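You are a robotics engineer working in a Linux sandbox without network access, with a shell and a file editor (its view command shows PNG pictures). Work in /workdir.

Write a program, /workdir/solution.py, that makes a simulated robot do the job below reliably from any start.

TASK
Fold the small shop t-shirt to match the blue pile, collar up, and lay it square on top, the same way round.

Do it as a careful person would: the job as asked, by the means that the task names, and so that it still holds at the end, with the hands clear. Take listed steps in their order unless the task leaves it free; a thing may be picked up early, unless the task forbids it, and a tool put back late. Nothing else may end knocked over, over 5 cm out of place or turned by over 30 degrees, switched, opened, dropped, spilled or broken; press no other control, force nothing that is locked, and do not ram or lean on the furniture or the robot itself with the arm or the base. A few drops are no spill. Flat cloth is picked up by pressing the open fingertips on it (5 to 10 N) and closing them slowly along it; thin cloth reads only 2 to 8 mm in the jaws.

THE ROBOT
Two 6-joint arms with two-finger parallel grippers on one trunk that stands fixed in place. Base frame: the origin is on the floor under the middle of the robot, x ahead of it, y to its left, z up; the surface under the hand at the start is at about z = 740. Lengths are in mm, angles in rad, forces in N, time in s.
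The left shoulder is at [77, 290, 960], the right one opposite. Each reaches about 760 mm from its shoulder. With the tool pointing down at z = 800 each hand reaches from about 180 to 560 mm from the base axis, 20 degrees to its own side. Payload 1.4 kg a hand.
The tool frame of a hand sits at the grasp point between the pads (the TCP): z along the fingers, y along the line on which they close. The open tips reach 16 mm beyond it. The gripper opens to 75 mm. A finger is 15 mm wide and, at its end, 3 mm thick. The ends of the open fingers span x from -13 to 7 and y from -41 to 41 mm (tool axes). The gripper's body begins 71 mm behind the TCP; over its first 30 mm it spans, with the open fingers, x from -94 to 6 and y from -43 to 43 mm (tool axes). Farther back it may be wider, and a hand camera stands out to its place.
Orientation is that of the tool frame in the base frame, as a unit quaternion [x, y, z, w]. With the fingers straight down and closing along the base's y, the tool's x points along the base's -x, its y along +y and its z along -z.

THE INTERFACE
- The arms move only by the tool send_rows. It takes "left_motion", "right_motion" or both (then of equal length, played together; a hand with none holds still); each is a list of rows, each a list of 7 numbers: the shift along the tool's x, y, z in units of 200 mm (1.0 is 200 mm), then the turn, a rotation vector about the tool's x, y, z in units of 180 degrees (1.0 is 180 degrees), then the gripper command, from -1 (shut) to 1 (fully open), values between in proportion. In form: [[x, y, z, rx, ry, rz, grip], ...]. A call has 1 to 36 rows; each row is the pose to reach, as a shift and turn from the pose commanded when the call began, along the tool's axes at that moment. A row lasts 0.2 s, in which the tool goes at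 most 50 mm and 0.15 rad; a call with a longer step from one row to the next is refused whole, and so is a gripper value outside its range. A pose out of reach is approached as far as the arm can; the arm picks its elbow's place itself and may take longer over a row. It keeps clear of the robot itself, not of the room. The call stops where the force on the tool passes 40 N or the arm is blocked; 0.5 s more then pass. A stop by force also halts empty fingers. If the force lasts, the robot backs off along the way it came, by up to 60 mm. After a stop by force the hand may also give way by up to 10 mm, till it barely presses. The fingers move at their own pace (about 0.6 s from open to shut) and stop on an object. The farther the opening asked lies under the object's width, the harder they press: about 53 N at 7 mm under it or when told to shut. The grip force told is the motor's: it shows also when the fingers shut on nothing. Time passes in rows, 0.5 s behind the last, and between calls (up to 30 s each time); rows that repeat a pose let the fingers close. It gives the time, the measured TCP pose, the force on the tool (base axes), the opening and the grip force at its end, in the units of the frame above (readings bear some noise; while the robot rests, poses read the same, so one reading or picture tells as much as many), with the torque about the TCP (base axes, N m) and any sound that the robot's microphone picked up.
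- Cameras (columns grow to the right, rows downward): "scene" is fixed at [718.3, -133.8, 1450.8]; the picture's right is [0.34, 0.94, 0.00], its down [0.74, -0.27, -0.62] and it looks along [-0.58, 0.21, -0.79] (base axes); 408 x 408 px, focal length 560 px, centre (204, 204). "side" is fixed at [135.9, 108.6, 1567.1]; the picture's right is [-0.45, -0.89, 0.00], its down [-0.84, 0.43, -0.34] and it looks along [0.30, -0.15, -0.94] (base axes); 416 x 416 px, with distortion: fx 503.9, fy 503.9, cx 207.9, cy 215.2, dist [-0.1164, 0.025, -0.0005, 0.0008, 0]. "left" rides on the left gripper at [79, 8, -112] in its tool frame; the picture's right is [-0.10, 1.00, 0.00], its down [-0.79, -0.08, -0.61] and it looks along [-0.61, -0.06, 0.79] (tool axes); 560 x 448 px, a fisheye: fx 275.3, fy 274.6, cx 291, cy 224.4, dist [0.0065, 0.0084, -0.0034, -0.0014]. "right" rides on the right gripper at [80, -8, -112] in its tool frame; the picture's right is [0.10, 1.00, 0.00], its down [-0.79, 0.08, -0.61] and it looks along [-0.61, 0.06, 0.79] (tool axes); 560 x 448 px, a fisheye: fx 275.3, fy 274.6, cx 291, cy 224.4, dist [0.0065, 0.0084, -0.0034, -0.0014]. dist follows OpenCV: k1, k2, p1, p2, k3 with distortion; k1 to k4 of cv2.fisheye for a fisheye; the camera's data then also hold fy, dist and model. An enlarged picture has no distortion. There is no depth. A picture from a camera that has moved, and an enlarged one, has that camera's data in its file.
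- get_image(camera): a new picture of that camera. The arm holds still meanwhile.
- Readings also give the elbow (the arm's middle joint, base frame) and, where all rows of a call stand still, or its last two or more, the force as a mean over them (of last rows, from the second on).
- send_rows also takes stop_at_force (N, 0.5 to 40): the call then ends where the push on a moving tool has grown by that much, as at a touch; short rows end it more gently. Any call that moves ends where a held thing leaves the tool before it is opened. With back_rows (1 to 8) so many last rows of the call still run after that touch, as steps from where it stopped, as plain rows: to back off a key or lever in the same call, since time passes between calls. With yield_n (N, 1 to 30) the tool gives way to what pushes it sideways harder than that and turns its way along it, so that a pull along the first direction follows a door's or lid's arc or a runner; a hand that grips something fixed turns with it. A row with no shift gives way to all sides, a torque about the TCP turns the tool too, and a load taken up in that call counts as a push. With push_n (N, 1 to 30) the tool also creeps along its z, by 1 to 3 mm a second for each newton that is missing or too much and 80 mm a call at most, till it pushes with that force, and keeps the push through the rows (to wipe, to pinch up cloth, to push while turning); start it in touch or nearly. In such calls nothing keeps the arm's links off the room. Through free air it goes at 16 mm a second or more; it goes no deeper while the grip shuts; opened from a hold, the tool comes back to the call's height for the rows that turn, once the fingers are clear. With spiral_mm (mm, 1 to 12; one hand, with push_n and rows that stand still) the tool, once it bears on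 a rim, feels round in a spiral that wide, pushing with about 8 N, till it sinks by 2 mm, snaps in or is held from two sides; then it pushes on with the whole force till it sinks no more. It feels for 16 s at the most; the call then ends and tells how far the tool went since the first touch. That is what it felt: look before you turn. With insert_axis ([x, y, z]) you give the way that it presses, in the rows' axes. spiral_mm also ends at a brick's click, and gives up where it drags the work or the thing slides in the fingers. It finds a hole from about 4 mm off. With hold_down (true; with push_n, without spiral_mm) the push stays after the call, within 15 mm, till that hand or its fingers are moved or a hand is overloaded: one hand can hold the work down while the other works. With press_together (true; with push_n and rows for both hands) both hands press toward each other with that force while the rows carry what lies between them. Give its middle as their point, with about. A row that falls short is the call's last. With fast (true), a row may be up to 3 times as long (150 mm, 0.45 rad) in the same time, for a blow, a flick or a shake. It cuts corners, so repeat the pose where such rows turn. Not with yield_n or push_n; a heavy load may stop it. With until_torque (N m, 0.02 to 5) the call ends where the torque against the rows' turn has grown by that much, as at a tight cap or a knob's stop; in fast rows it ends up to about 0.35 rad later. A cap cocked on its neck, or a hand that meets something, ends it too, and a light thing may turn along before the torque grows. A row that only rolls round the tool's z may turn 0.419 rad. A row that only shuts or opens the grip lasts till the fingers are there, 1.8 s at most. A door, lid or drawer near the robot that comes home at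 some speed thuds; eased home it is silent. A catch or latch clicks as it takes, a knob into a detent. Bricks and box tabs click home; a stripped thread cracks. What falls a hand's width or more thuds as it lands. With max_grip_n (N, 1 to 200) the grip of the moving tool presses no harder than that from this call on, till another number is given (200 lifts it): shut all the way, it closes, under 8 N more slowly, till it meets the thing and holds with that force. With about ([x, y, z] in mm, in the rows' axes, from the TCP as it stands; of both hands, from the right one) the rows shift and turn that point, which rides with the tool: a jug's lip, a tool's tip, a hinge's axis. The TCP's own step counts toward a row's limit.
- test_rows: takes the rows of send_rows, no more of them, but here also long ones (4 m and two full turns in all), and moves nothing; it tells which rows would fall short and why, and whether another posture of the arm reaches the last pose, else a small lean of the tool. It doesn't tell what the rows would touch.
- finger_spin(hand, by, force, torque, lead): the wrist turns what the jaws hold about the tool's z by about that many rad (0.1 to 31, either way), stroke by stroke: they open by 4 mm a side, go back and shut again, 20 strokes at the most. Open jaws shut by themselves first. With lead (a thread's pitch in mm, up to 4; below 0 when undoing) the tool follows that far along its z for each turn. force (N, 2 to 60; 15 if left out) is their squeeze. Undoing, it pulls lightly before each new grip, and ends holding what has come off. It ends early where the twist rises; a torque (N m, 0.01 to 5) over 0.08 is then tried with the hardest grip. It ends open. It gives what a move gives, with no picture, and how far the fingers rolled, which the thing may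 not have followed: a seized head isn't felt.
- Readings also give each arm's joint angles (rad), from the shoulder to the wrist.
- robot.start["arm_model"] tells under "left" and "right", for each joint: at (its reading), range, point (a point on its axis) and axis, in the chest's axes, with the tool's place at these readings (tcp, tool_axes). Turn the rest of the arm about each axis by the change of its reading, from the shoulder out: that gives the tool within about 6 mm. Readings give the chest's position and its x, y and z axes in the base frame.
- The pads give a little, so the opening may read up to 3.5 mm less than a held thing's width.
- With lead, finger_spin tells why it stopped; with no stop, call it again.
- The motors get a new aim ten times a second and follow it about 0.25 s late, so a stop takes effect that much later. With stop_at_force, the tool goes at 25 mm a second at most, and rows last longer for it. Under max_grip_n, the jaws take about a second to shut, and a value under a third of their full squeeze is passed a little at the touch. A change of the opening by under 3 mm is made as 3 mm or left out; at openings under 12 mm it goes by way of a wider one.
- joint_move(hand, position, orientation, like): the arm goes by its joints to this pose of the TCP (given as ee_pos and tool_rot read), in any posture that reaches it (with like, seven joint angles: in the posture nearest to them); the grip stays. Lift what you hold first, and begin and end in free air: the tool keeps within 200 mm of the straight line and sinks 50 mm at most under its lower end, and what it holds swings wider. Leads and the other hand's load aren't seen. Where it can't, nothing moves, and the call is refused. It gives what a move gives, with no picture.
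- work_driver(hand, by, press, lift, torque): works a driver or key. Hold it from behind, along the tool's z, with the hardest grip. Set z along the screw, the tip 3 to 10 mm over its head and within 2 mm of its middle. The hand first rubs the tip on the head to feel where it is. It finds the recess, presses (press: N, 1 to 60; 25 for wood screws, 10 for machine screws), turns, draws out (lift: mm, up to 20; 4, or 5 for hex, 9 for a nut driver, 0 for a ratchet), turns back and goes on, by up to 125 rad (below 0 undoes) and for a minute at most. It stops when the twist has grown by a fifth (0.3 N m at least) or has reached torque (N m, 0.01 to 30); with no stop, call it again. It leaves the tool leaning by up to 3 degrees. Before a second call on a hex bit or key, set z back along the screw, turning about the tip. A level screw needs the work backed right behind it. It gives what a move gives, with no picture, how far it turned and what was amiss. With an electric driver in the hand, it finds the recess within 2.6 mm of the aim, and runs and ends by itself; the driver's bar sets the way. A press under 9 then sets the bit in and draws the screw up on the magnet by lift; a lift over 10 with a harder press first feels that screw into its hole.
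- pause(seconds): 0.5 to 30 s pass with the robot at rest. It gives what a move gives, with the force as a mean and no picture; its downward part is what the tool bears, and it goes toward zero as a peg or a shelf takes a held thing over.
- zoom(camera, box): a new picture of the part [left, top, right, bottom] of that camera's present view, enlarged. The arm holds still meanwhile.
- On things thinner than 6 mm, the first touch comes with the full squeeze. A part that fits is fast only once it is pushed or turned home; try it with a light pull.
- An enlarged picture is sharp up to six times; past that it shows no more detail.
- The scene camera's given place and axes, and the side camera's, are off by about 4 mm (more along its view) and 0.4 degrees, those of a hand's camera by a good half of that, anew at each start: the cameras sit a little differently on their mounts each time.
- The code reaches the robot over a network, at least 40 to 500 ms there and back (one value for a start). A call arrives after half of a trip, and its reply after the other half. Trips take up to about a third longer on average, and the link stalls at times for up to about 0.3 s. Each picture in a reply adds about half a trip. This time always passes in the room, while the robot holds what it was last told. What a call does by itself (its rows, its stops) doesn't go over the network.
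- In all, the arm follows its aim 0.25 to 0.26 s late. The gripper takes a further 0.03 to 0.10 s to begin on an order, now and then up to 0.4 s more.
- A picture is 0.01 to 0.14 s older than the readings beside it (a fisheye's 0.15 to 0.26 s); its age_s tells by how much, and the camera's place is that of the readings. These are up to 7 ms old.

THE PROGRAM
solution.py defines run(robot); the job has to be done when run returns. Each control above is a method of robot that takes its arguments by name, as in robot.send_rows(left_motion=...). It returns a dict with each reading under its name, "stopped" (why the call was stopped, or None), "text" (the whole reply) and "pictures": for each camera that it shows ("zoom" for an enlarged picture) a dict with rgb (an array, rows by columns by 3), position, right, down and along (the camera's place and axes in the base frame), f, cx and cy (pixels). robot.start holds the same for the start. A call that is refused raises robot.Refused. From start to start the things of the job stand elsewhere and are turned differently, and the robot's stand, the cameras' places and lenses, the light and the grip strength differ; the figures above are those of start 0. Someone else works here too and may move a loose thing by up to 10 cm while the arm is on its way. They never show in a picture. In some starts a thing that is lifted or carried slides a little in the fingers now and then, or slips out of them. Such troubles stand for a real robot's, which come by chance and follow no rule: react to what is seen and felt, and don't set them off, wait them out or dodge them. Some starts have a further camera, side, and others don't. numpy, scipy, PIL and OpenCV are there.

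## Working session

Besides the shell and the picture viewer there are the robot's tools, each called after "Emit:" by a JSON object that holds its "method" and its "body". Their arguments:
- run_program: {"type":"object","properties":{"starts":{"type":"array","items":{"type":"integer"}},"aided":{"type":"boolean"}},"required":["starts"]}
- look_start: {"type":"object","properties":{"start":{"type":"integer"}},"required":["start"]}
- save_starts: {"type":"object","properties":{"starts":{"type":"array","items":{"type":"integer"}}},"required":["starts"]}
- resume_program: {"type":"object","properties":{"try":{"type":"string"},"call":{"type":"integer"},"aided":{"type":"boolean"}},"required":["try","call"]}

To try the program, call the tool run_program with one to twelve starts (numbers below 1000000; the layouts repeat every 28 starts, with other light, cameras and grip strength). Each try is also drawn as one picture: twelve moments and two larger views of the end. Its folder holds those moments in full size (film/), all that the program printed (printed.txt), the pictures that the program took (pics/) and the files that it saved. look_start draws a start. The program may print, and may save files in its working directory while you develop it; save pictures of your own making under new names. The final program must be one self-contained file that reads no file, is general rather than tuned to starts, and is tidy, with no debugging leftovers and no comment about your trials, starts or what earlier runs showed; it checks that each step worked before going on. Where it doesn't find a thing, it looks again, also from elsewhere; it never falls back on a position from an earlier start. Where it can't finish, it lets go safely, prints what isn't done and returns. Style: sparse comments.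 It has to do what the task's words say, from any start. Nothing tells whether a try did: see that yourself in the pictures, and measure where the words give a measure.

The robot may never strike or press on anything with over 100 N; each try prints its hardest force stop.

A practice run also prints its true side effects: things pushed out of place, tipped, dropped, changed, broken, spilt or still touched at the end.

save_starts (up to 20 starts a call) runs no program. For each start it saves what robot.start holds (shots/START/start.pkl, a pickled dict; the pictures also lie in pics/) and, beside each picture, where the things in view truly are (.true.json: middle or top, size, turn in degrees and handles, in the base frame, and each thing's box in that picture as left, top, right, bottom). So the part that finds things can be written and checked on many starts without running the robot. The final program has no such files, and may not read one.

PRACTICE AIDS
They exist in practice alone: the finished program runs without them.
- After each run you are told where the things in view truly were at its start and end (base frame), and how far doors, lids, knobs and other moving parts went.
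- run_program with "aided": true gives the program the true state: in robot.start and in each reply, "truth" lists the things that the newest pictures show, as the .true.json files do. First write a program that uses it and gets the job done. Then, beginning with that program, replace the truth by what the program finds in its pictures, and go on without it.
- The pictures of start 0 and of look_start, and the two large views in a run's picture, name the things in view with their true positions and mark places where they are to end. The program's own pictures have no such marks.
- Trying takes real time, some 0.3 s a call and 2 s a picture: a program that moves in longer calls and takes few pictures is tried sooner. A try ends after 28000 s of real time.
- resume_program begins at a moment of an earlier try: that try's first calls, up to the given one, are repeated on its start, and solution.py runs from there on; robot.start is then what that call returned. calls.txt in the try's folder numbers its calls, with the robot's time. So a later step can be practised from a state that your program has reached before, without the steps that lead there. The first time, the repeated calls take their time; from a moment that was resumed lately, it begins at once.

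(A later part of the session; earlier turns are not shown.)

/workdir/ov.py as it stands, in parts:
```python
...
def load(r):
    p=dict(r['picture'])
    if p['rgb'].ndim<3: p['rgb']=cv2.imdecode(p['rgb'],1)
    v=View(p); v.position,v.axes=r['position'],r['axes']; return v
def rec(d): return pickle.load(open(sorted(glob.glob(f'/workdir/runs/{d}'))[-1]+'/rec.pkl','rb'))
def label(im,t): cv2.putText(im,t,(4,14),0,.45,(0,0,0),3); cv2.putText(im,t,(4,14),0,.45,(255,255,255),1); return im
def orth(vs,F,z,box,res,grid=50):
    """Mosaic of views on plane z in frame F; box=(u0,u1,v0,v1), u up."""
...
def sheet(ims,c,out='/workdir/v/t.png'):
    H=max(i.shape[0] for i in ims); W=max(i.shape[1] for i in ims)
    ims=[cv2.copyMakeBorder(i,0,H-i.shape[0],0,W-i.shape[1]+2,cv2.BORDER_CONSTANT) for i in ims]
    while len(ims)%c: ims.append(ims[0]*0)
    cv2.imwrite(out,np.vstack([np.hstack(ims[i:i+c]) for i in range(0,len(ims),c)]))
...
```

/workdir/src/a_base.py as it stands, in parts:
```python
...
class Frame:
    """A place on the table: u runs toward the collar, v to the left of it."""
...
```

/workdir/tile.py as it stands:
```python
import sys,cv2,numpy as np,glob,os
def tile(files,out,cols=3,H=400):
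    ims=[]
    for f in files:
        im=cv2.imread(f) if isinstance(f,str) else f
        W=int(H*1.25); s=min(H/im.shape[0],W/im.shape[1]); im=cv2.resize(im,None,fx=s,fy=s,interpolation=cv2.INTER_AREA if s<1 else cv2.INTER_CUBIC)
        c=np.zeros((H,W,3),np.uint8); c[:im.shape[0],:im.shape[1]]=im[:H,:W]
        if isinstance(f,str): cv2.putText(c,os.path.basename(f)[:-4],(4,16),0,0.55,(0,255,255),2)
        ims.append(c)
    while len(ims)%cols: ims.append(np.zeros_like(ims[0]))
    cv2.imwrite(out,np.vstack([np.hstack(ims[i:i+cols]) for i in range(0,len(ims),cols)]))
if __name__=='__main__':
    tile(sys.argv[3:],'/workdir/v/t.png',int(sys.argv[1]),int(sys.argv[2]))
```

View /workdir/v/t.png

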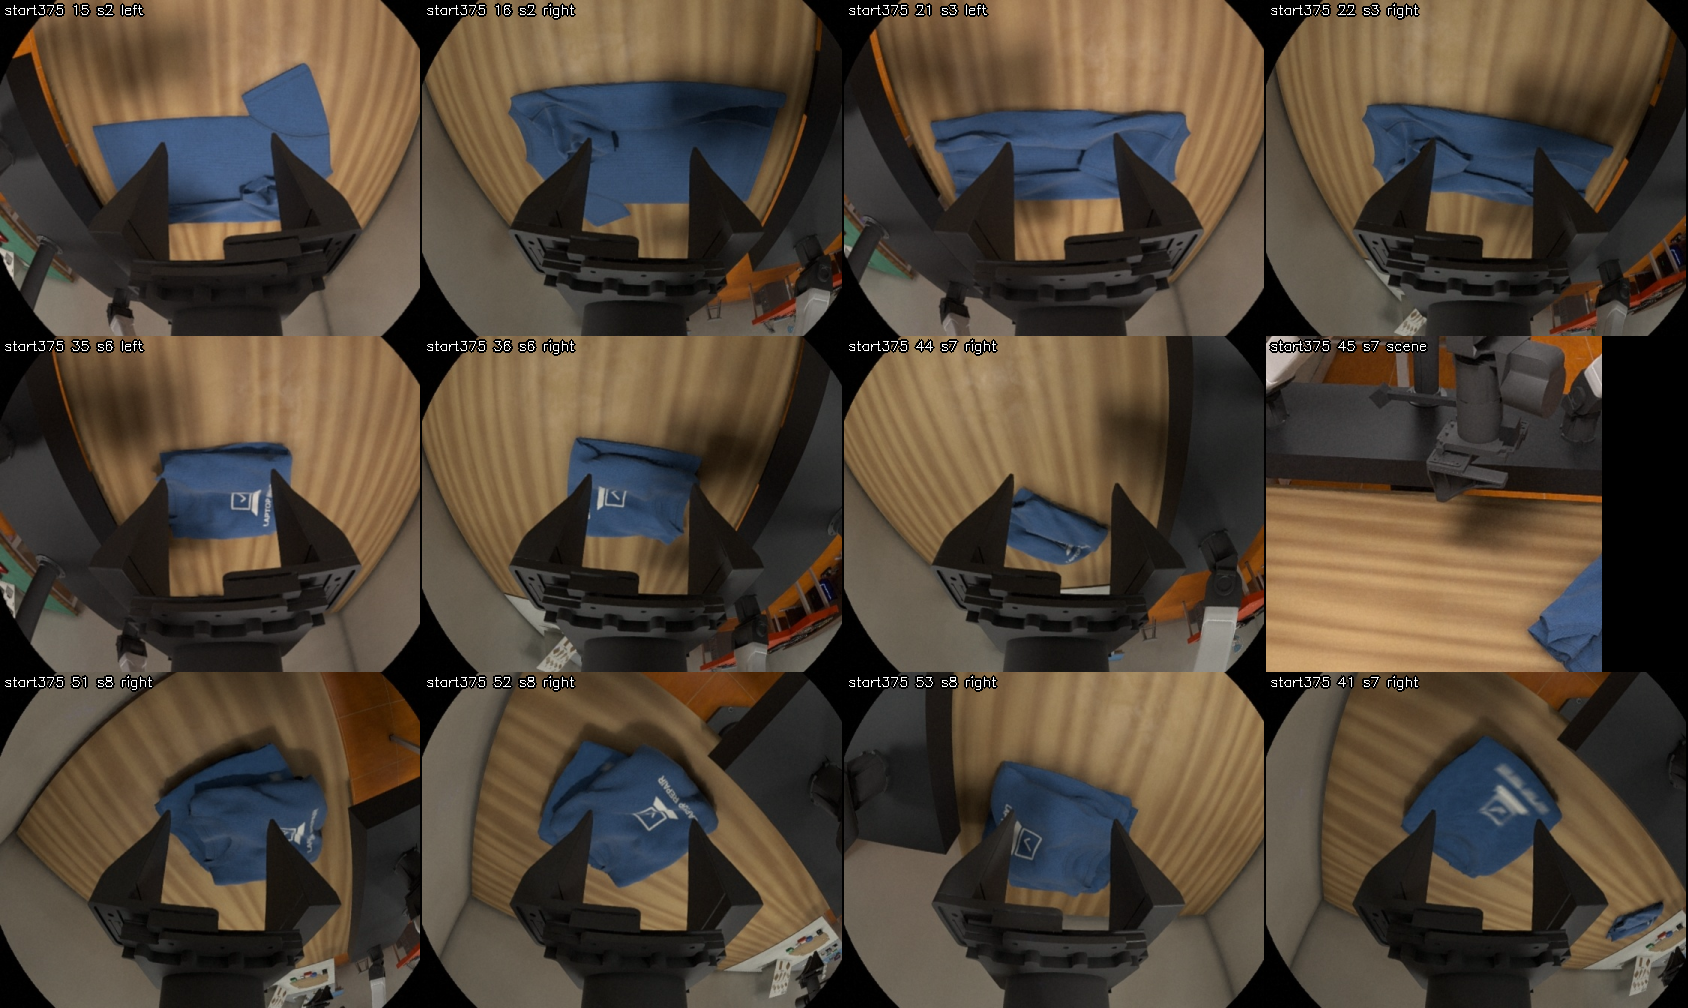

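```bash
cd /workdir; python3 - <<'E'
from ov import *
R=rec('036_start375')
for k,t in R[-1]['truth'].items(): print(k,t)
R=rec('033_start375')
for k,t in R[36]['truth'].items(): print(k,t)
E
cat runs/036_start375/log.txt | cut -c1-200; cat runs/036_start375/printed.txt; ls runs/036_start375
```

```text
shirt {'name': 'small shop t-shirt', 'centre': [399.0, 18.0, 754.0], 'corners': [[291.0, -69.0, 754.0], [503.0, -95.0, 747.0], [526.0, 104.0, 752.0], [312.0, 131.0, 750.0]], 'top_z': 783.0, 'own_corners': [[510.0, 40.0, 749.0], [505.0, -59.0, 753.0], [411.0, -57.0, 752.0], [406.0, 65.0, 754.0]], 'lies_open': 0.26, 'neck': [518.0, 3.0, 748.0]}
pile1 {'name': 'folded blue t-shirt', 'centre': [338.0, -439.0, 771.0], 'size': [215.0, 244.0, 21.0], 'yaw': -101.0, 'tilt': 0, 'foot_top_z': [761.0, 781.0]}
pile0 {'name': 'folded blue t-shirt', 'centre': [348.0, -442.0, 750.0], 'size': [215.0, 244.0, 21.0], 'yaw': -103.0, 'tilt': 0, 'foot_top_z': [738.0, 762.0]}
shirt {'name': 'small shop t-shirt', 'centre': [388.0, 73.0, 756.0], 'corners': [[265.0, -21.0, 749.0], [481.0, -36.0, 748.0], [490.0, 168.0, 761.0], [277.0, 177.0, 748.0]], 'top_z': 787.0, 'own_corners': [[281.0, 54.0, 751.0], [280.0, 142.0, 752.0], [373.0, 149.0, 754.0], [378.0, 25.0, 754.0]], 'lies_open': 0.27, 'neck': [270.0, 87.0, 749.0]}
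pile1 {'name': 'folded blue t-shirt', 'centre': [338.0, -439.0, 771.0], 'size': [215.0, 244.0, 21.0], 'yaw': -101.0, 'tilt': 0, 'foot_top_z': [761.0, 781.0]}
pile0 {'name': 'folded blue t-shirt', 'centre': [348.0, -442.0, 750.0], 'size': [215.0, 244.0, 21.0], 'yaw': -103.0, 'tilt': 0, 'foot_top_z': [738.0, 762.0]}
variant 1
  search (378,72)@177.1 0.90
  packet pic4 (377,73)@176.5 [229.  206.1]
   true (378,72)@176.8 size 215x201 neck [109.  -9.] hem [ 96.  23. 102. -64.] z 756 top 787
r 82.44912464957213
  press True #12 t=214/60 l tip=[426. 140. 747.] err=[  3.  -1. -21.] cmd=[ -4.   2. -17.] rerr=[-1. -1.  0.] F=[-1.  0.  6.] w=0.0
  press True #12 t=214/60 r tip=[339.  14. 750.] err=[  8.   9. -18.] cmd=[ -7.  -7. -17.] rerr=[ 2. -2. -1.] F=[-0. -1.  7.] w=0.0
  slide to [340. 131.] #18 t=224/131 l tip=[341. 130. 746.] err=[0. 0. 0.] cmd=[-40.  10. -16.] rerr=[0. 0. 0.] F=[5. 2. 7.] w=0.0
  slide to [438. -14.] #18 t=224/131 r tip=[438. -19. 748.] err=[0. 0. 0.] cmd=[ 11.  -4. -20.] rerr=[0. 0. 0.] F=[-10.  -4.   5.] w=0.0
  search (378,54)@234.5 0.91
  packet pic8 (379,53)@231.3 [221.7 209.3]
   true (386,51)@-129.9 size 212x201 neck [108.  -4.] hem [ 96.  33. 101. -65.] z 755 top 788
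r 79.10862711306068
  press True #32 t=248/204 l tip=[429. 116. 741.] err=[  6.  -2. -27.] cmd=[ -5.   2. -19.] rerr=[-0. -1.  0.] F=[1. 0. 6.] w=0.0
  press True #32 t=248/204 r tip=[340.  -8. 743.] err=[  6.   5. -25.] cmd=[ -4.  -6. -15.] rerr=[ 1. -1.  0.] F=[-1. -1.  8.] w=0.0
  slide to [344. 107.] #38 t=258/268 l tip=[344. 108. 743.] err=[0. 0. 0.] cmd=[-42.  12. -17.] rerr=[0. 0. 0.] F=[5. 2. 6.] w=0.0
  slide to [438. -32.] #38 t=258/268 r tip=[436. -36. 743.] err=[0. 0. 0.] cmd=[ 14.  -7. -20.] rerr=[0. 0. 0.] F=[-8. -3.  6.] w=0.0
  search (384,36)@293.3 0.91
  packet pic12 (388,35)@293.5 [232.5 199.4]
   true (396,34)@-66.6 size 212x199 neck [113.  -5.] hem [104.  33.  99. -63.] z 754 top 784
r 80.2634057799411
  press True #51 t=281/330 l tip=[437. 101. 746.] err=[  4.  -1. -22.] cmd=[ -3.   2. -19.] rerr=[-0. -0.  0.] F=[-1.  0.  6.] w=0.0
  press True #51 t=281/330 r tip=[350. -26. 750.] err=[  7.   5. -18.] cmd=[ -7.  -3. -13.] rerr=[ 1. -1. -0.] F=[-0. -1.  6.] w=0.0
  slide to [353.  91.] #57 t=291/395 l tip=[352.  91. 747.] err=[0. 0. 0.] cmd=[-36.  11. -16.] rerr=[0. 0. 0.] F=[3. 3. 7.] w=0.0
  slide to [448. -50.] #57 t=291/395 r tip=[450. -53. 748.] err=[0. 0. 0.] cmd=[  7.  -3. -19.] rerr=[0. 0. 0.] F=[-7. -3.  3.] w=0.0
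  search (396,18)@355.5 0.91
  packet pic16 (399,19)@354.8 [228.7 205.7]
   true (408,18)@-7.1 size 215x201 neck [111.  -1.] hem [ 98.  35. 106. -64.] z 754 top 783
calls.txt
film
film.png
log.txt
pics
printed.txt
rec.pkl
solution.py
```

```bash
cd /workdir; python3 - <<'E'
import pickle,numpy as np
L=pickle.load(open('layouts.pkl','rb'))
for k in (L if isinstance(L,dict) else range(len(L))):
    print(k,{a:(np.round(b).tolist() if not isinstance(b,str) else b) for a,b in L[k].items()})
E
cat shots/0/pics/000_scene.true.json | head -c 2500
```

```text
0 {'hem': [228.0, -8.0], 'A': 9.0, 'pile': [320.0, -361.0], 'P': 23.0}
1 {'hem': [246.0, -10.0], 'A': -3.0, 'pile': [424.0, -450.0], 'P': 20.0}
2 {'hem': [252.0, -12.0], 'A': 22.0, 'pile': [336.0, -332.0], 'P': 26.0}
3 {'hem': [295.0, 164.0], 'A': -2.0, 'pile': [462.0, -398.0], 'P': -24.0}
5 {'hem': [202.0, 59.0], 'A': 5.0, 'pile': [370.0, -360.0], 'P': 9.0}
6 {'hem': [222.0, -74.0], 'A': 8.0, 'pile': [378.0, -466.0], 'P': -3.0}
7 {'hem': [262.0, 108.0], 'A': 8.0, 'pile': [553.0, -400.0], 'P': 8.0}
8 {'hem': [238.0, -172.0], 'A': 22.0, 'pile': [442.0, -534.0], 'P': 2.0}
10 {'hem': [272.0, 36.0], 'A': 6.0, 'pile': [410.0, -412.0], 'P': 11.0}
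11 {'hem': [194.0, 82.0], 'A': -4.0, 'pile': [338.0, -439.0], 'P': -11.0}
12 {'hem': [246.0, 62.0], 'A': 1.0, 'pile': [414.0, -452.0], 'P': 2.0}
14 {'hem': [237.0, 42.0], 'A': -4.0, 'pile': [423.0, -468.0], 'P': 29.0}
15 {'hem': [221.0, 146.0], 'A': -5.0, 'pile': [416.0, -401.0], 'P': -24.0}
16 {'hem': [281.0, 61.0], 'A': 10.0, 'pile': [440.0, -367.0], 'P': -8.0}
17 {'hem': [228.0, 42.0], 'A': -0.0, 'pile': [374.0, -472.0], 'P': 11.0}
18 {'hem': [200.0, 129.0], 'A': -3.0, 'pile': [316.0, -448.0], 'P': 13.0}
19 {'hem': [288.0, 63.0], 'A': 4.0, 'pile': [534.0, -435.0], 'P': -18.0}
21 {'hem': [277.0, 25.0], 'A': 21.0, 'pile': [332.0, -329.0], 'P': 6.0}
22 {'hem': [246.0, -124.0], 'A': 24.0, 'pile': [314.0, -455.0], 'P': -19.0}
23 {'hem': [223.0, -136.0], 'A': 10.0, 'pile': [336.0, -504.0], 'P': 16.0}
24 {'hem': [242.0, 23.0], 'A': 7.0, 'pile': [373.0, -378.0], 'P': 9.0}
26 {'hem': [238.0, -98.0], 'A': 12.0, 'pile': [371.0, -593.0], 'P': -17.0}
{"time_s": 0.0, "things": [{"name": "small shop t-shirt", "centre": [484.0, 31.0, 742.0], "corners": [[200.0, 172.0, 743.0], [255.0, -188.0, 742.0], [651.0, -221.0, 743.0], [568.0, 322.0, 743.0]], "top_z": 747.0, "own_corners": [[255.0, -188.0, 742.0], [200.0, 172.0, 743.0], [568.0, 322.0, 743.0], [651.0, -221.0, 743.0]], "lies_open": 1.0, "neck": [705.0, 65.0, 742.0], "box": [60, 189, 408, 408]}, {"name": "folded blue t-shirt", "centre": [320.0, -361.0, 771.0], "size": [215.0, 244.0, 21.0], "yaw": -67.0, "tilt": 0, "foot_top_z": [761.0, 781.0], "box": [0, 305, 42, 405]}, {"name": "folded blue t-shirt", "centre": [327.0, -352.0, 750.0], "size": [215.0, 244.0, 21.0], "yaw": -69.0, "tilt": 0, "foot_top_z": [738.0, 762.0], "box": [0, 300, 50, 408]}]}
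```

```bash
cd /workdir; for f in e12 e13 e14 e15 e16 e17 e18; do echo "#### $f"; cat src/$f.py | cut -c1-260; done | head -c 14000; ls runs | cut -d_ -f1 | uniq -c | tr '\n' ' '
```

```text
#### e12

def run(robot):
    H, S = resumed(robot, "009_start253"); var = variant(); log("variant", var)
    F = Frame((550, -19), -3); V = {"left": 82, "right": -82}; W = 46
    H.go({h: (F(-40, 160 * SIDE[h], 880), facing(h, F.angle, 10, 30), W) for h in HANDS}, 240)
    H.follow({h: [(F(0, V[h], 830), facing(h, F.angle, 8, 35), W), (F(0, V[h], 760), facing(h, F.angle, 8, 35), W)] for h in HANDS})
    H.settle(HANDS); show(H, "hover"); H.press(HANDS, 8, 10); show(H, "pressed"); snap(H, "pressed", *HANDS)
    close(H, HANDS); show(H, "closed"); snap(H, "closed", *HANDS)
    def both(pts, speed=120):
        H.follow({h: [(F(u, V[h] + 4 * SIDE[h], TABLE + z), facing(h, F.angle, l, 30), *w) for u, z, l, *w in pts] for h in HANDS}, speed, rest=1); show(H, "moved")
    both([(5, 60, 15), (10, 160, 25), (0, 270, 32)])
    snap(H, "up", "side", "scene", *HANDS)
    both([(-80, 250, 15), (-160, 200, 5)])
    snap(H, "over", "side", "scene", *HANDS)
    both([(-220, 140, 0), (-270, 70, 0)])
    snap(H, "down", "side", "scene", *HANDS)
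#### e13

def run(robot):
    H, S = resumed(robot, "009_start253"); var = variant(); log("variant", var)
    F = Frame((562, -19), -3)
    inner, W, V, lean = [(-42, 50, 86, 3), (-55, 62, 84, 0)][var]
    u0 = inner + W / 2
    H.go({h: (F(-50, 160 * SIDE[h], 880), facing(h, F.angle, 10, 30), W) for h in HANDS}, 240)
    H.follow({h: [(F(u0, V * SIDE[h], 830), facing(h, F.angle, lean, 35), W), (F(u0, V * SIDE[h], 760), facing(h, F.angle, lean, 35), W)] for h in HANDS})
    H.settle(HANDS, rounds=1); show(H, "hover"); H.press(HANDS, 8, 10); show(H, "pressed"); snap(H, "pressed", *HANDS)
    close(H, HANDS); show(H, "closed"); snap(H, "closed", *HANDS)
    def both(pts, speed=120):
        H.follow({h: [(F(u, (V + 6) * SIDE[h], TABLE + z), facing(h, F.angle, l, 30), *w) for u, z, l, *w in pts] for h in HANDS}, speed, rest=1); show(H, "moved")
    both([(u0 + 5, 60, 15), (0, 160, 25), (-12, 265, 32)])
    snap(H, "up", "side", "scene", *HANDS)
    f = -62
    both([(f - 15, 225, 15), (f - 80, 165, 5)])
    snap(H, "over", "side", *HANDS)
    both([(f - 150, 100, 0)])
    snap(H, "over", "side", *HANDS)
    both([(f - 200, 50, 0), (f - 222, 20, 0)])
    snap(H, "down", "scene", *HANDS)
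    both([(f - 222, 20, 0, 30), (f - 255, 20, -5, 30), (f - 262, 90, -5, 30)])
    park(H); snap(H, "end", "side", "scene")
#### e14

def e(a): return Frame((0, 0), a)(1, 0, 0)
def run(robot):
    H, S = resumed(robot, "009_start253"); var = variant(); log("variant", var)
    h = "left"
    lift, L, rho, phi, s0 = [(60, 110, 85, 45, 220), (130, 95, 55, 45, 170)][var]
    c = np.array([355, -8, CLOTH]); th = 90
    p, R = scoop2(H, h, np.array([355, 112, CLOTH]), -e(th), att(0, 0, -30), depth=12, force=4)
    def mv(pts, speed=120):
        H.follow({h: pts}, speed, rest=1); show(H, "moved", [h])
    c = c + s0 * e(th)
    mv([(p + 30 * UP, R), (c + L * e(th) + lift * UP, att(0, 0, -20))])
    snap(H, "left", "side", "scene")
    icr = c + rho * e(th - phi - 90)
    for k in range(4):
        pts = []
        for a in np.arange(1, 4) * 15 + 45 * k:
            c = icr + rho * e(th - a - phi + 90)
            pts.append((c + L * e(th - a) + lift * UP, att(-a * 150 / 180, 0, -20 * np.cos(np.radians(a)) ** 2)))
        mv(pts); snap(H, f"turn{a}", "side", "scene")
    p, R = pts[-1]
    d = e(-100)
    mv([(p + 30 * d, R), (at_height(p + (35 + lift * 0.25) * d, 765), R)])
    p = at_height(p + (35 + lift * 0.25) * d, 765)
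    mv([(p, R, 30), (p + 35 * d, R, 30), (p + 40 * d + 100 * UP, R, 30)])
    park(H, [h]); snap(H, "end", "side", "scene")
#### e15

def e(a): return Frame((0, 0), a)(1, 0, 0)
def run(robot):
    H, S = resumed(robot, "009_start253"); var = variant(); log("variant", var)
    h = "left"; arm = H.arms[h]
    c = np.array([355, -8, CLOTH]); g = np.array([440, -98, CLOTH]); th = heading(g - c); L = np.linalg.norm(g - c)
    rho, phi = 70, 40
    b = arm.bearing(g)
    def pose(p, a):
        tilt = np.clip((arm.distance(p) - 440) / 5.5, 0, 40); bb = arm.bearing(p)
        return attitude(bb, tilt, 0) @ turn([0, 0, -np.radians(np.clip(b + a - bb, -110, 110))])
    W = [20, 40][var]
    R = pose(g, 0)
    H.follow({h: [(g + 100 * UP, R, W), (g + 22 * UP, R, W)]}); H.settle([h], rounds=1); show(H, "hover", [h])
    H.press([h], 6, 10); show(H, "pressed", [h]); snap(H, "pressed", h)
    if var == 1: close(H, [h]); show(H, "closed", [h]); snap(H, "closed", h)
    icr = c + rho * e(th + phi + 90)
    dz = H.arms[h].tip(H.command[h])[0][2] - CLOTH
    H.goal[h] = H.command[h]
    for k in range(4):
        pts = []
        for a in np.arange(1, 4) * 15 + 45 * k:
            p = icr + rho * e(th + a + phi - 90) + L * e(th + a)
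            pts.append((p + [dz, 22][var] * UP, pose(p, a)))
        H.follow({h: pts}, 100, **[dict(push_n=5), {}][var]); show(H, "moved", [h]); snap(H, f"turn{a}", "side", "scene")
    p, R = pts[-1]
    if var == 1: H.go({h: (p - 12 * UP, R)}); H.go({h: (p - 12 * UP, R, 36)}, rest=2)
    H.go({h: (p + 110 * UP, R)})
    park(H, [h]); snap(H, "end", "side", "scene")
#### e16

def e(a): return Frame((0, 0), a)(1, 0, 0)
def run(robot):
    H, S = resumed(robot, "009_start253"); var = variant(); log("variant", var)
    h = "left"; arm = H.arms[h]
    c = np.array([355, -8, CLOTH]); th = -2; W = 42
    g = c + (114 + 8 - W / 2) * e(th)
    lift, L = [(55, 103), (24, 106)][var]
    rho, phi, s0 = 140, 26, 80
    R = facing(h, th, -4, 24)
    H.follow({h: [(g + 100 * UP, R, W), (g + 22 * UP, R, W)]}); H.settle([h], rounds=1); show(H, "hover", [h])
    H.press([h], 6, 10); show(H, "pressed", [h]); snap(H, "pressed", h)
    close(H, [h]); show(H, "closed", [h]); snap(H, "closed", h)
    c = c + s0 * e(th)
    H.follow({h: [(g + 10 * e(th) + 22 * UP, R), (c + L * e(th) + lift * UP, R)]}, 100)
    icr = c + rho * e(th + phi + 90)
    for k in range(3):
        pts = []
        for a in np.arange(1, 4) * 15 + 45 * k:
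            p = icr + rho * e(th + a + phi - 90) + L * e(th + a)
            pts.append((p + lift * UP, facing(h, th + a, -4, 24)))
        H.follow({h: pts}, 120); show(H, "moved", [h]); snap(H, f"turn{a}", "side", "scene", h)
    p, R = pts[-1]; d = e(th + a)
    p = at_height(p + 35 * d, TABLE + 18)
    H.follow({h: [(p, R), (p, R, 30), (p + 35 * d, R, 30), (p + 40 * d + 100 * UP, R)]}, 100)
    H.go({h: (np.array([330, 330, 950]), attitude(-20, 10, -60))}); snap(H, "end", "side", "scene", h)
#### e17

def e(a): return Frame((0, 0), a)(1, 0, 0)
def run(robot):
    H, S = resumed(robot, "009_start253"); var = variant(); log("variant", var)
    h = "right"; arm = H.arms[h]; P = Frame((424, -450), 20)
    H.go({"left": (np.array([330, 480, 930]), attitude(-40, 45, 0), 75)}, 240)
    g = np.array([316, 196, CLOTH]); a = -50; d = e(a + 90); W = 48
    R = att(a + 4, 0, 30); off = (W / 2 + 1.5) * R[:, 1]
    p = at_height(g - 12 * d, TABLE) + off
    H.follow({h: [(p + 110 * UP - 60 * d, R, W), (p + 60 * UP, R, W), (p + 12 * UP, R, W)]}); H.settle([h], rounds=1); show(H, "hover", [h])
    H.press([h], 3, 8); show(H, "pressed", [h])
    H.send({h: [(H.shifted(h, d * 30 * t + 2 * UP * t), W) for t in np.arange(1, 5) / 4]}); show(H, "under", [h]); snap(H, "under", h)
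    close(H, [h], drift=-UP * off[2] * 0.7); show(H, "closed", [h]); snap(H, "closed", h)
    p = H.tip(h)[0]; H.goal[h] = H.joints(h)
    b = np.array([p, p + 130 * e(a - 90 + 25), P(0, 330 + 130), P(0, 330)])
    th = a - 90; pts = []; last = p
    for t in np.linspace(0, 1, 9)[1:]:
        q = (1 - t) ** 3 * b[0] + 3 * t * (1 - t) ** 2 * b[1] + 3 * t * t * (1 - t) * b[2] + t ** 3 * b[3]
        th += wrap(heading(q - last) - th) * (1 - np.exp(-np.linalg.norm((q - last)[:2]) / 120)); last = q
        pts.append((at_height(q, TABLE + 55), att(th + 90, 8, 30)))
    def mv(pts, speed=120):
        H.follow({h: pts}, speed, rest=1); show(H, "moved", [h])
    log([np.round(q[0]) for q in pts])
    mv(pts); snap(H, "curve", "side", "scene", h)
    mv([(P(0, 220, 850), att(20, 8, 25)), (P(0, 100, 880), att(20, 8, 15))], 100); snap(H, "edge", "side", h)
    mv([(P(0, 0, 870), att(20, 8, 10))], 100); snap(H, "mid", "side", h)
    R2 = att(20, 8, 5)
    mv([(P(0, -60, 830), R2), (P(0, -85, 800), R2)], 80); snap(H, "laid", "side", h)
    mv([(P(0, -85, 800), R2, 30), (P(0, -135, 800), att(20, 12, 0), 30), (P(0, -145, 880), att(20, 12, -10), 50)], 100)
    H.go({h: (P(-10, 0, 980), attitude(20, -20), 75)}, 200, rest=1); snap(H, "end", "side", h)
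    H.go({h: (P(-90, 0, 900), attitude(20, 10), 75)}, 200, rest=1); snap(H, "end", h)
    H.go({h: (P(0, 200, 860), attitude(-70, 20), 75)}, 200, rest=1); snap(H, "end", h)
#### e18

def lookout(H, hand, centre, side=None, height=950):
    arm = H.arms[hand]
    p = at_height(centre, 0) + 150 * toward(90 * SIDE[hand] if side is None else side)
    p = at_height(arm.base, height) + toward(arm.bearing(p)) * np.clip(arm.distance(p), 260, 440)
    yaw = arm.bearing(p) + np.clip(wrap(heading(centre[:2] - p[:2]) - arm.bearing(p)), -105, 105)
    return p, attitude(yaw), 75
def run(robot):
    H = Hands(Spy(robot))
    views = [View(H.state["pictures"][h], H.arms[h], H.joints(h)) for h in HANDS]
    fixed = [c for c in H.state["pictures"] if c not in HANDS]; tags = ["start"] * 2
    for k, (p, yaw, tilt, roll) in enumerate((((480, 150, 900), -20, 15, 20), ((400, 300, 950), 90, 0, 0), ((420, 250, 955), -5, 10, -70), ((300, 400, 930), 20, 0, -60))):
        H.go({h: (np.array(p) * [1, SIDE[h], 1], attitude(yaw * SIDE[h], tilt, roll * SIDE[h]), 20) for h in HANDS}, 240, rest=1)
        views += [H.view(h) for h in HANDS]; tags += [f"p{k}"] * 2
    views += [H.view(c) for c in fixed]; tags += fixed
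    QS = []
    frame, score = Map(views, CLOTH, 10).search(Shirt(None).outline(), range(-180, 180, 5)); log(frame.origin, frame.angle, score)
    shirt = calibrate(Shirt(frame), views, H.arms); S = shirt.frame
    P, score = Map(views, 775, 8, S.place(shirt.outline())).search(rectangle(244, 215), range(-90, 90, 6)); log("pile", P.origin, P.angle, score)
    H.go({h: lookout(H, h, S(270, 0)) for h in HANDS}, 240, rest=1); views += [H.view(h) for h in HANDS]; tags += ["look"] * 2
    for side in (-90, 110, 180):
        H.go({"right": lookout(H, "right", P(0, 0), side, 930), "left": ((320, 430, 930), attitude(-40))}, 240, rest=1); views.append(H.view("right")); tags.append(f"pile{side}")
    pickle.dump(dict(views=[dict(tag=t, picture=v.picture, position=v.position, axes=v.axes) for t, v in zip(tags, views)], truth=H.robot.truth, truth0=robot.start["truth"], S=(S.origin, S.angle), half=shirt.half, P=(P.origin, P.angle)), open("data.pkl", "wb")
      1 002       1 005       1 006       3 007       5 009       1 010       1 011       1 012       1 013       1 014       1 015       1 016       1 017       1 018       1 019       1 020       1 021       1 022       1 023       1 024       1 025       1 026       1 027       1 028       1 029       1 030       1 031      12 032      12 033       1 034       1 035       1 036 
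```

```bash
cd /workdir; grep -h -E "refit.*(355|446)|press False|close False" runs/033_*/log.txt | cut -c1-170; for s in 368 369; do grep -A8 "== 5" runs/033_start$s/log.txt | cut -c1-170; done
```

```text
  refit pic14 [ 355 -250] [ 618. -204.] -> [-17.  13.] -0.5
  press False #41 t=46/191 r tip=[ 617. -185.  740.] err=[ 17.   6. -20.] cmd=[-12.  -1. -31.] rerr=[ 1. -4. -0.] F=[-3. -0.  6.] w=36.8
  refit pic14 [ 355 -250] [ 582. -281.] -> [-29.  22.] -10.9
  press False #41 t=70/256 r tip=[ 566. -257.  739.] err=[ 13.   2. -21.] cmd=[ -7.  -1. -24.] rerr=[ 1. -4. -0.] F=[-4. -1.  6.] w=34.7
  refit pic14 [ 355 -250] [ 678. -107.] -> [-44.   2.] -9.8
  press False #42 t=50/247 r tip=[648. -99. 741.] err=[ 14.   6. -19.] cmd=[ -7.  -2. -22.] rerr=[ 2. -4. -0.] F=[-4. -2.  3.] w=35.6
  press False #26 t=38/75 r tip=[539.  32. 745.] err=[  7.   3. -15.] cmd=[ -7.  -3. -21.] rerr=[ 0. -2.  0.] F=[1. 0. 3.] w=50.0
  refit pic18 [ 355 -250] [ 616. -233.] -> [-33.  22.] -7.7
  press False #61 t=94/351 r tip=[ 598. -210.  742.] err=[ 15.   1. -18.] cmd=[ -8.  -1. -23.] rerr=[ 0. -4. -1.] F=[-1. -0.  4.] w=34.0
  press False #26 t=28/73 l tip=[497.  56. 743.] err=[  7.  -2. -17.] cmd=[ -7.   2. -22.] rerr=[-1. -1. -0.] F=[-2.  1.  4.] w=50.1
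  refit pic18 [ 355 -250] [ 605. -255.] -> [-25.  22.] -8.5
  refit pic24 [355 250] [605. 250.] -> [-21. -29.] 7.9
  refit pic34 (446, 0) [506.  -9.] -> [  4. -12.] 0.4
  close False #134 t=177/718 l tip=[513.  53. 746.] err=[  2. -10. -14.] cmd=[ -1.   3. -23.] rerr=[-2.  0.  0.] F=[-4.  3.  8.] w=6.3
  close False #134 t=177/718 r tip=[ 509. -102.  745.] err=[  0.   3. -15.] cmd=[ -2.  -4. -24.] rerr=[ 2.  1. -0.] F=[-4. -2.  9.] w=0.0
  refit pic14 [ 355 -250] [ 573. -163.] -> [-32.  17.] -9.9
  refit pic20 [355 250] [529. 334.] -> [-21. -21.] 4.2
  refit pic30 (446, 0) [471.  83.] -> [ 1. -7.] 2.1
  close False #111 t=153/651 l tip=[460. 152. 745.] err=[ -2.  -7. -15.] cmd=[ -4.   5. -20.] rerr=[-2.  1.  1.] F=[-2.  2.  7.] w=5.0
  close False #111 t=153/651 r tip=[483.  -1. 741.] err=[  1.   6. -19.] cmd=[  5.  -0. -18.] rerr=[2. 0. 1.] F=[-7. -4.  6.] w=0.0
  refit pic14 [ 355 -250] [ 606. -269.] -> [-39.  18.] -11.5
  press False #41 t=61/286 r tip=[ 582. -251.  743.] err=[ 15.   0. -17.] cmd=[-10.   1. -26.] rerr=[ 0. -4. -1.] F=[-0. -0.  6.] w=35.9
  press False #26 t=41/74 r tip=[497.  19. 742.] err=[  7.   1. -18.] cmd=[ -7.  -1. -20.] rerr=[ 0. -1.  0.] F=[-0.  0.  3.] w=50.2
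  refit pic18 [ 355 -250] [ 620. -226.] -> [-37.  11.] -7.9
  press False #60 t=97/308 r tip=[ 601. -211.  741.] err=[ 19.   5. -19.] cmd=[ -7.  -1. -23.] rerr=[ 1. -5.  0.] F=[-3. -0.  5.] w=36.8
  refit pic14 [ 355 -250] [ 658. -272.] -> [-3. 11.] 5.2
  close False #40 t=51/268 r tip=[ 672. -252.  749.] err=[ 17.   9. -11.] cmd=[-18.  -3. -37.] rerr=[ 1. -4.  1.] F=[-1.  0.  7.] w=0.0
  refit pic14 [ 355 -250] [ 532. -189.] -> [-27.  25.] -9.1
  press False #42 t=60/275 r tip=[ 522. -158.  742.] err=[ 17.   5. -18.] cmd=[ -4.  -4. -23.] rerr=[ 1. -4. -1.] F=[-2.  0.  6.] w=35.9
  press False #26 t=27/57 r tip=[494. -53. 742.] err=[  6.   4. -18.] cmd=[ -6.  -4. -19.] rerr=[ 1. -1.  0.] F=[-2. -2.  3.] w=49.6
  refit pic18 [ 355 -250] [ 632. -238.] -> [-33.  20.] -10.0
  press False #59 t=69/246 r tip=[ 611. -216.  742.] err=[ 13.   2. -18.] cmd=[-10.   1. -26.] rerr=[ 0. -4. -0.] F=[-2. -0.  5.] w=34.4
  refit pic14 [ 355 -250] [ 525. -192.] -> [-28.  28.] -10.6
  refit pic20 [355 250] [556. 307.] -> [-36. -24.] 9.4
  refit pic30 (446, 0) [476.  70.] -> [ 1. -6.] 2.4
== 5 fold the shirt in half
  agree 0.65
  refit pic34 (446, 0) [506.  -9.] -> [  4. -12.] 0.4
  press True #133 t=169/678 l tip=[514.  59. 746.] err=[  3.  -4. -13.] cmd=[ -1.  -3. -23.] rerr=[-0. -0.  0.] F=[-6.  3.  8.] w=62.1
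  press True #133 t=169/678 r tip=[ 513. -101.  746.] err=[  4.   3. -14.] cmd=[ -5.  -4. -25.] rerr=[ 2. -1. -0.] F=[-3. -2.  8.] w=62.1
  close False #134 t=177/718 l tip=[513.  53. 746.] err=[  2. -10. -14.] cmd=[ -1.   3. -23.] rerr=[-2.  0.  0.] F=[-4.  3.  8.] w=6.3
  close False #134 t=177/718 r tip=[ 509. -102.  745.] err=[  0.   3. -15.] cmd=[ -2.  -4. -24.] rerr=[ 2.  1. -0.] F=[-4. -2.  9.] w=0.0
FAILED : step()
         ~~~~^^
== 5 fold the shirt in half
  agree 0.61
  refit pic30 (446, 0) [471.  83.] -> [ 1. -7.] 2.1
  press True #110 t=145/620 l tip=[464. 158. 746.] err=[  3.  -1. -14.] cmd=[ -8.  -1. -20.] rerr=[-0. -0.  1.] F=[-2.  3.  8.] w=60.9
  press True #110 t=145/620 r tip=[487.  -2. 742.] err=[  4.   5. -18.] cmd=[  1.   1. -19.] rerr=[ 2. -1.  1.] F=[-6. -3.  8.] w=60.9
  close False #111 t=153/651 l tip=[460. 152. 745.] err=[ -2.  -7. -15.] cmd=[ -4.   5. -20.] rerr=[-2.  1.  1.] F=[-2.  2.  7.] w=5.0
  close False #111 t=153/651 r tip=[483.  -1. 741.] err=[  1.   6. -19.] cmd=[  5.  -0. -18.] rerr=[2. 0. 1.] F=[-7. -4.  6.] w=0.0
FAILED : step()
         ~~~~^^
```

```bash
cd /workdir; python3 - <<'E'
from ov import *
ims=[]
for d,ks,tips in (('033_start368',(33,34),[(514,59),(513,-101)]),('033_start369',(29,30),[(464,158),(487,-2)]),('033_start375',(29,30),[(483,145),(480,-15)])):
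    R=rec(d); F=Frame((0,0),0); c=np.mean(tips,0); box=(c[0]-220,c[0]+130,c[1]-170,c[1]+170)
    for sel in (ks,(ks[0]-4,ks[0]-3)):
        im=orth([load(R[k-1]) for k in sel],F,746,box,0.8)
        for t in tips:
            for du in (-31,31): cv2.circle(im,(int((box[3]-t[1])/.8),int((box[1]-t[0]-du)/.8)),4,(0,0,255),-1)
        ims.append(label(im,d+str(sel)))
sheet(ims[0::2]+ims[1::2],3)
E
```

```text
(no output)
```

View /workdir/v/t.png

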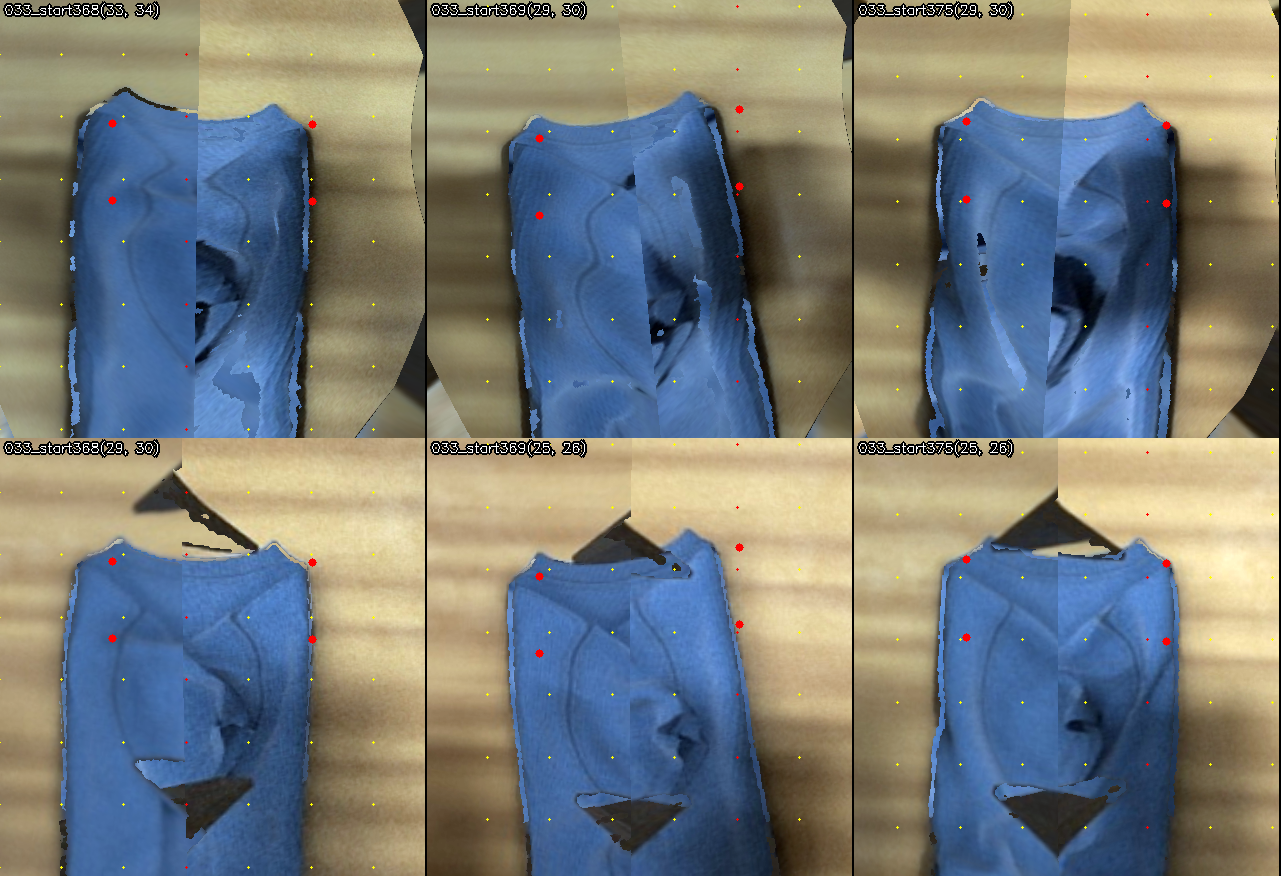

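```bash
cd /workdir; ls runs/031_*/pics | grep png | tr '\n' ' '; cat tile.py; tail -22 runs/031_*/log.txt | cut -c1-250
```

```text
173_right.png 175_right.png 177_side.png 178_scene.png 179_right.png 181_side.png 182_right.png 184_side.png 185_right.png 187_side.png 188_right.png 192_side.png 193_right.png 195_right.png 197_right.png import sys,cv2,numpy as np,glob,os
def tile(files,out,cols=3,H=400):
    ims=[]
    for f in files:
        im=cv2.imread(f) if isinstance(f,str) else f
        W=int(H*1.25); s=min(H/im.shape[0],W/im.shape[1]); im=cv2.resize(im,None,fx=s,fy=s,interpolation=cv2.INTER_AREA if s<1 else cv2.INTER_CUBIC)
        c=np.zeros((H,W,3),np.uint8); c[:im.shape[0],:im.shape[1]]=im[:H,:W]
        if isinstance(f,str): cv2.putText(c,os.path.basename(f)[:-4],(4,16),0,0.55,(0,255,255),2)
        ims.append(c)
    while len(ims)%cols: ims.append(np.zeros_like(ims[0]))
    cv2.imwrite(out,np.vstack([np.hstack(ims[i:i+cols]) for i in range(0,len(ims),cols)]))
if __name__=='__main__':
    tile(sys.argv[3:],'/workdir/v/t.png',int(sys.argv[1]),int(sys.argv[2]))
variant 0
hover #3 t=201.0/160 right tip=[321.7 203.1 765. ] err=[-1.  -0.6  0.3] cmd=[ 4.8  6.  -0.1] rerr=[ 0.1  0.2 -0.2] F=[-2.5 -2.9  1.5] w=48.0
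pressed #4 t=202.0/160 right tip=[322.7 205.2 760.5] err=[ 0.   1.5 -4.3] cmd=[ 3.8  3.9 -3.6] rerr=[ 0.5 -0.2  0.2] F=[-1.7 -2.9  2.4] w=48.0
under #5 t=203.4/164 right tip=[343.3 226.8 761.8] err=[20.6 23.1 -3. ] cmd=[ 6.2  1.6 -2.9] rerr=[ 1.6 -0.9  0.1] F=[-4.8 -5.3  1.2] w=48.0
closed #7 t=205.7/177 right tip=[342.2 225.5 755.5] err=[19.5 21.9 -9.2] cmd=[ 7.3  2.8 -5.6] rerr=[ 1.1 -0.4  0.3] F=[-3.3 -4.9  3.4] w=7.5
[array([323., 181., 795.]), array([308., 136., 795.]), array([297.,  90., 795.]), array([289.,  44., 795.]), array([287.,  -2., 795.]), array([290., -48., 795.]), array([297., -94., 795.]), array([ 311., -140.,  795.])]
moved #9 t=210.9/206 right tip=[ 304.9 -143.9  792.1] err=[-6.2 -4.  -2.9] cmd=[6.2 4.  2.9] rerr=[-1.1  0.9 -1.2] F=[-3.2  1.3  0.7] w=4.8
moved #13 t=215.0/236 right tip=[ 385.2 -353.8  880.1] err=[-4.6  2.2  0. ] cmd=[ 4.6 -2.2 -0. ] rerr=[ 0.5  0.6 -0.6] F=[-5.   2.4 -0.9] w=4.6
moved #16 t=217.3/254 right tip=[ 417.9 -445.1  869. ] err=[-6.1  4.9 -1. ] cmd=[ 6.1 -4.9  1. ] rerr=[ 0.9  0.9 -0.6] F=[-5.1  3.7 -1.4] w=4.6
moved #19 t=219.9/273 right tip=[ 443.8 -517.5  802.3] err=[-9.3 12.4  2.3] cmd=[  9.3 -12.4  -2.3] rerr=[ 2.1  2.1 -0.1] F=[-6.1  5.4  1.5] w=4.6
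moved #22 t=223.0/289 right tip=[ 468.4 -589.6  866.9] err=[ -5.2  -3.4 -13.1] cmd=[ 5.2  3.4 13.1] rerr=[0.9 1.8 0.2] F=[ 5.5 -5.1  1. ] w=49.7
  strain 14.1 [ 414.6 -453.4  980. ] q [-14.   32.6  60.7  84.6 103.4 -38.9]
```

```bash
cd /workdir; p=$(echo runs/031_*/pics); python3 tile.py 4 330 $p/175_right.png $p/177_side.png $p/181_side.png $p/182_right.png $p/184_side.png $p/185_right.png $p/187_side.png $p/188_right.png $p/192_side.png $p/193_right.png $p/195_right.png $p/197_right.png
```

```text
(no output)
```

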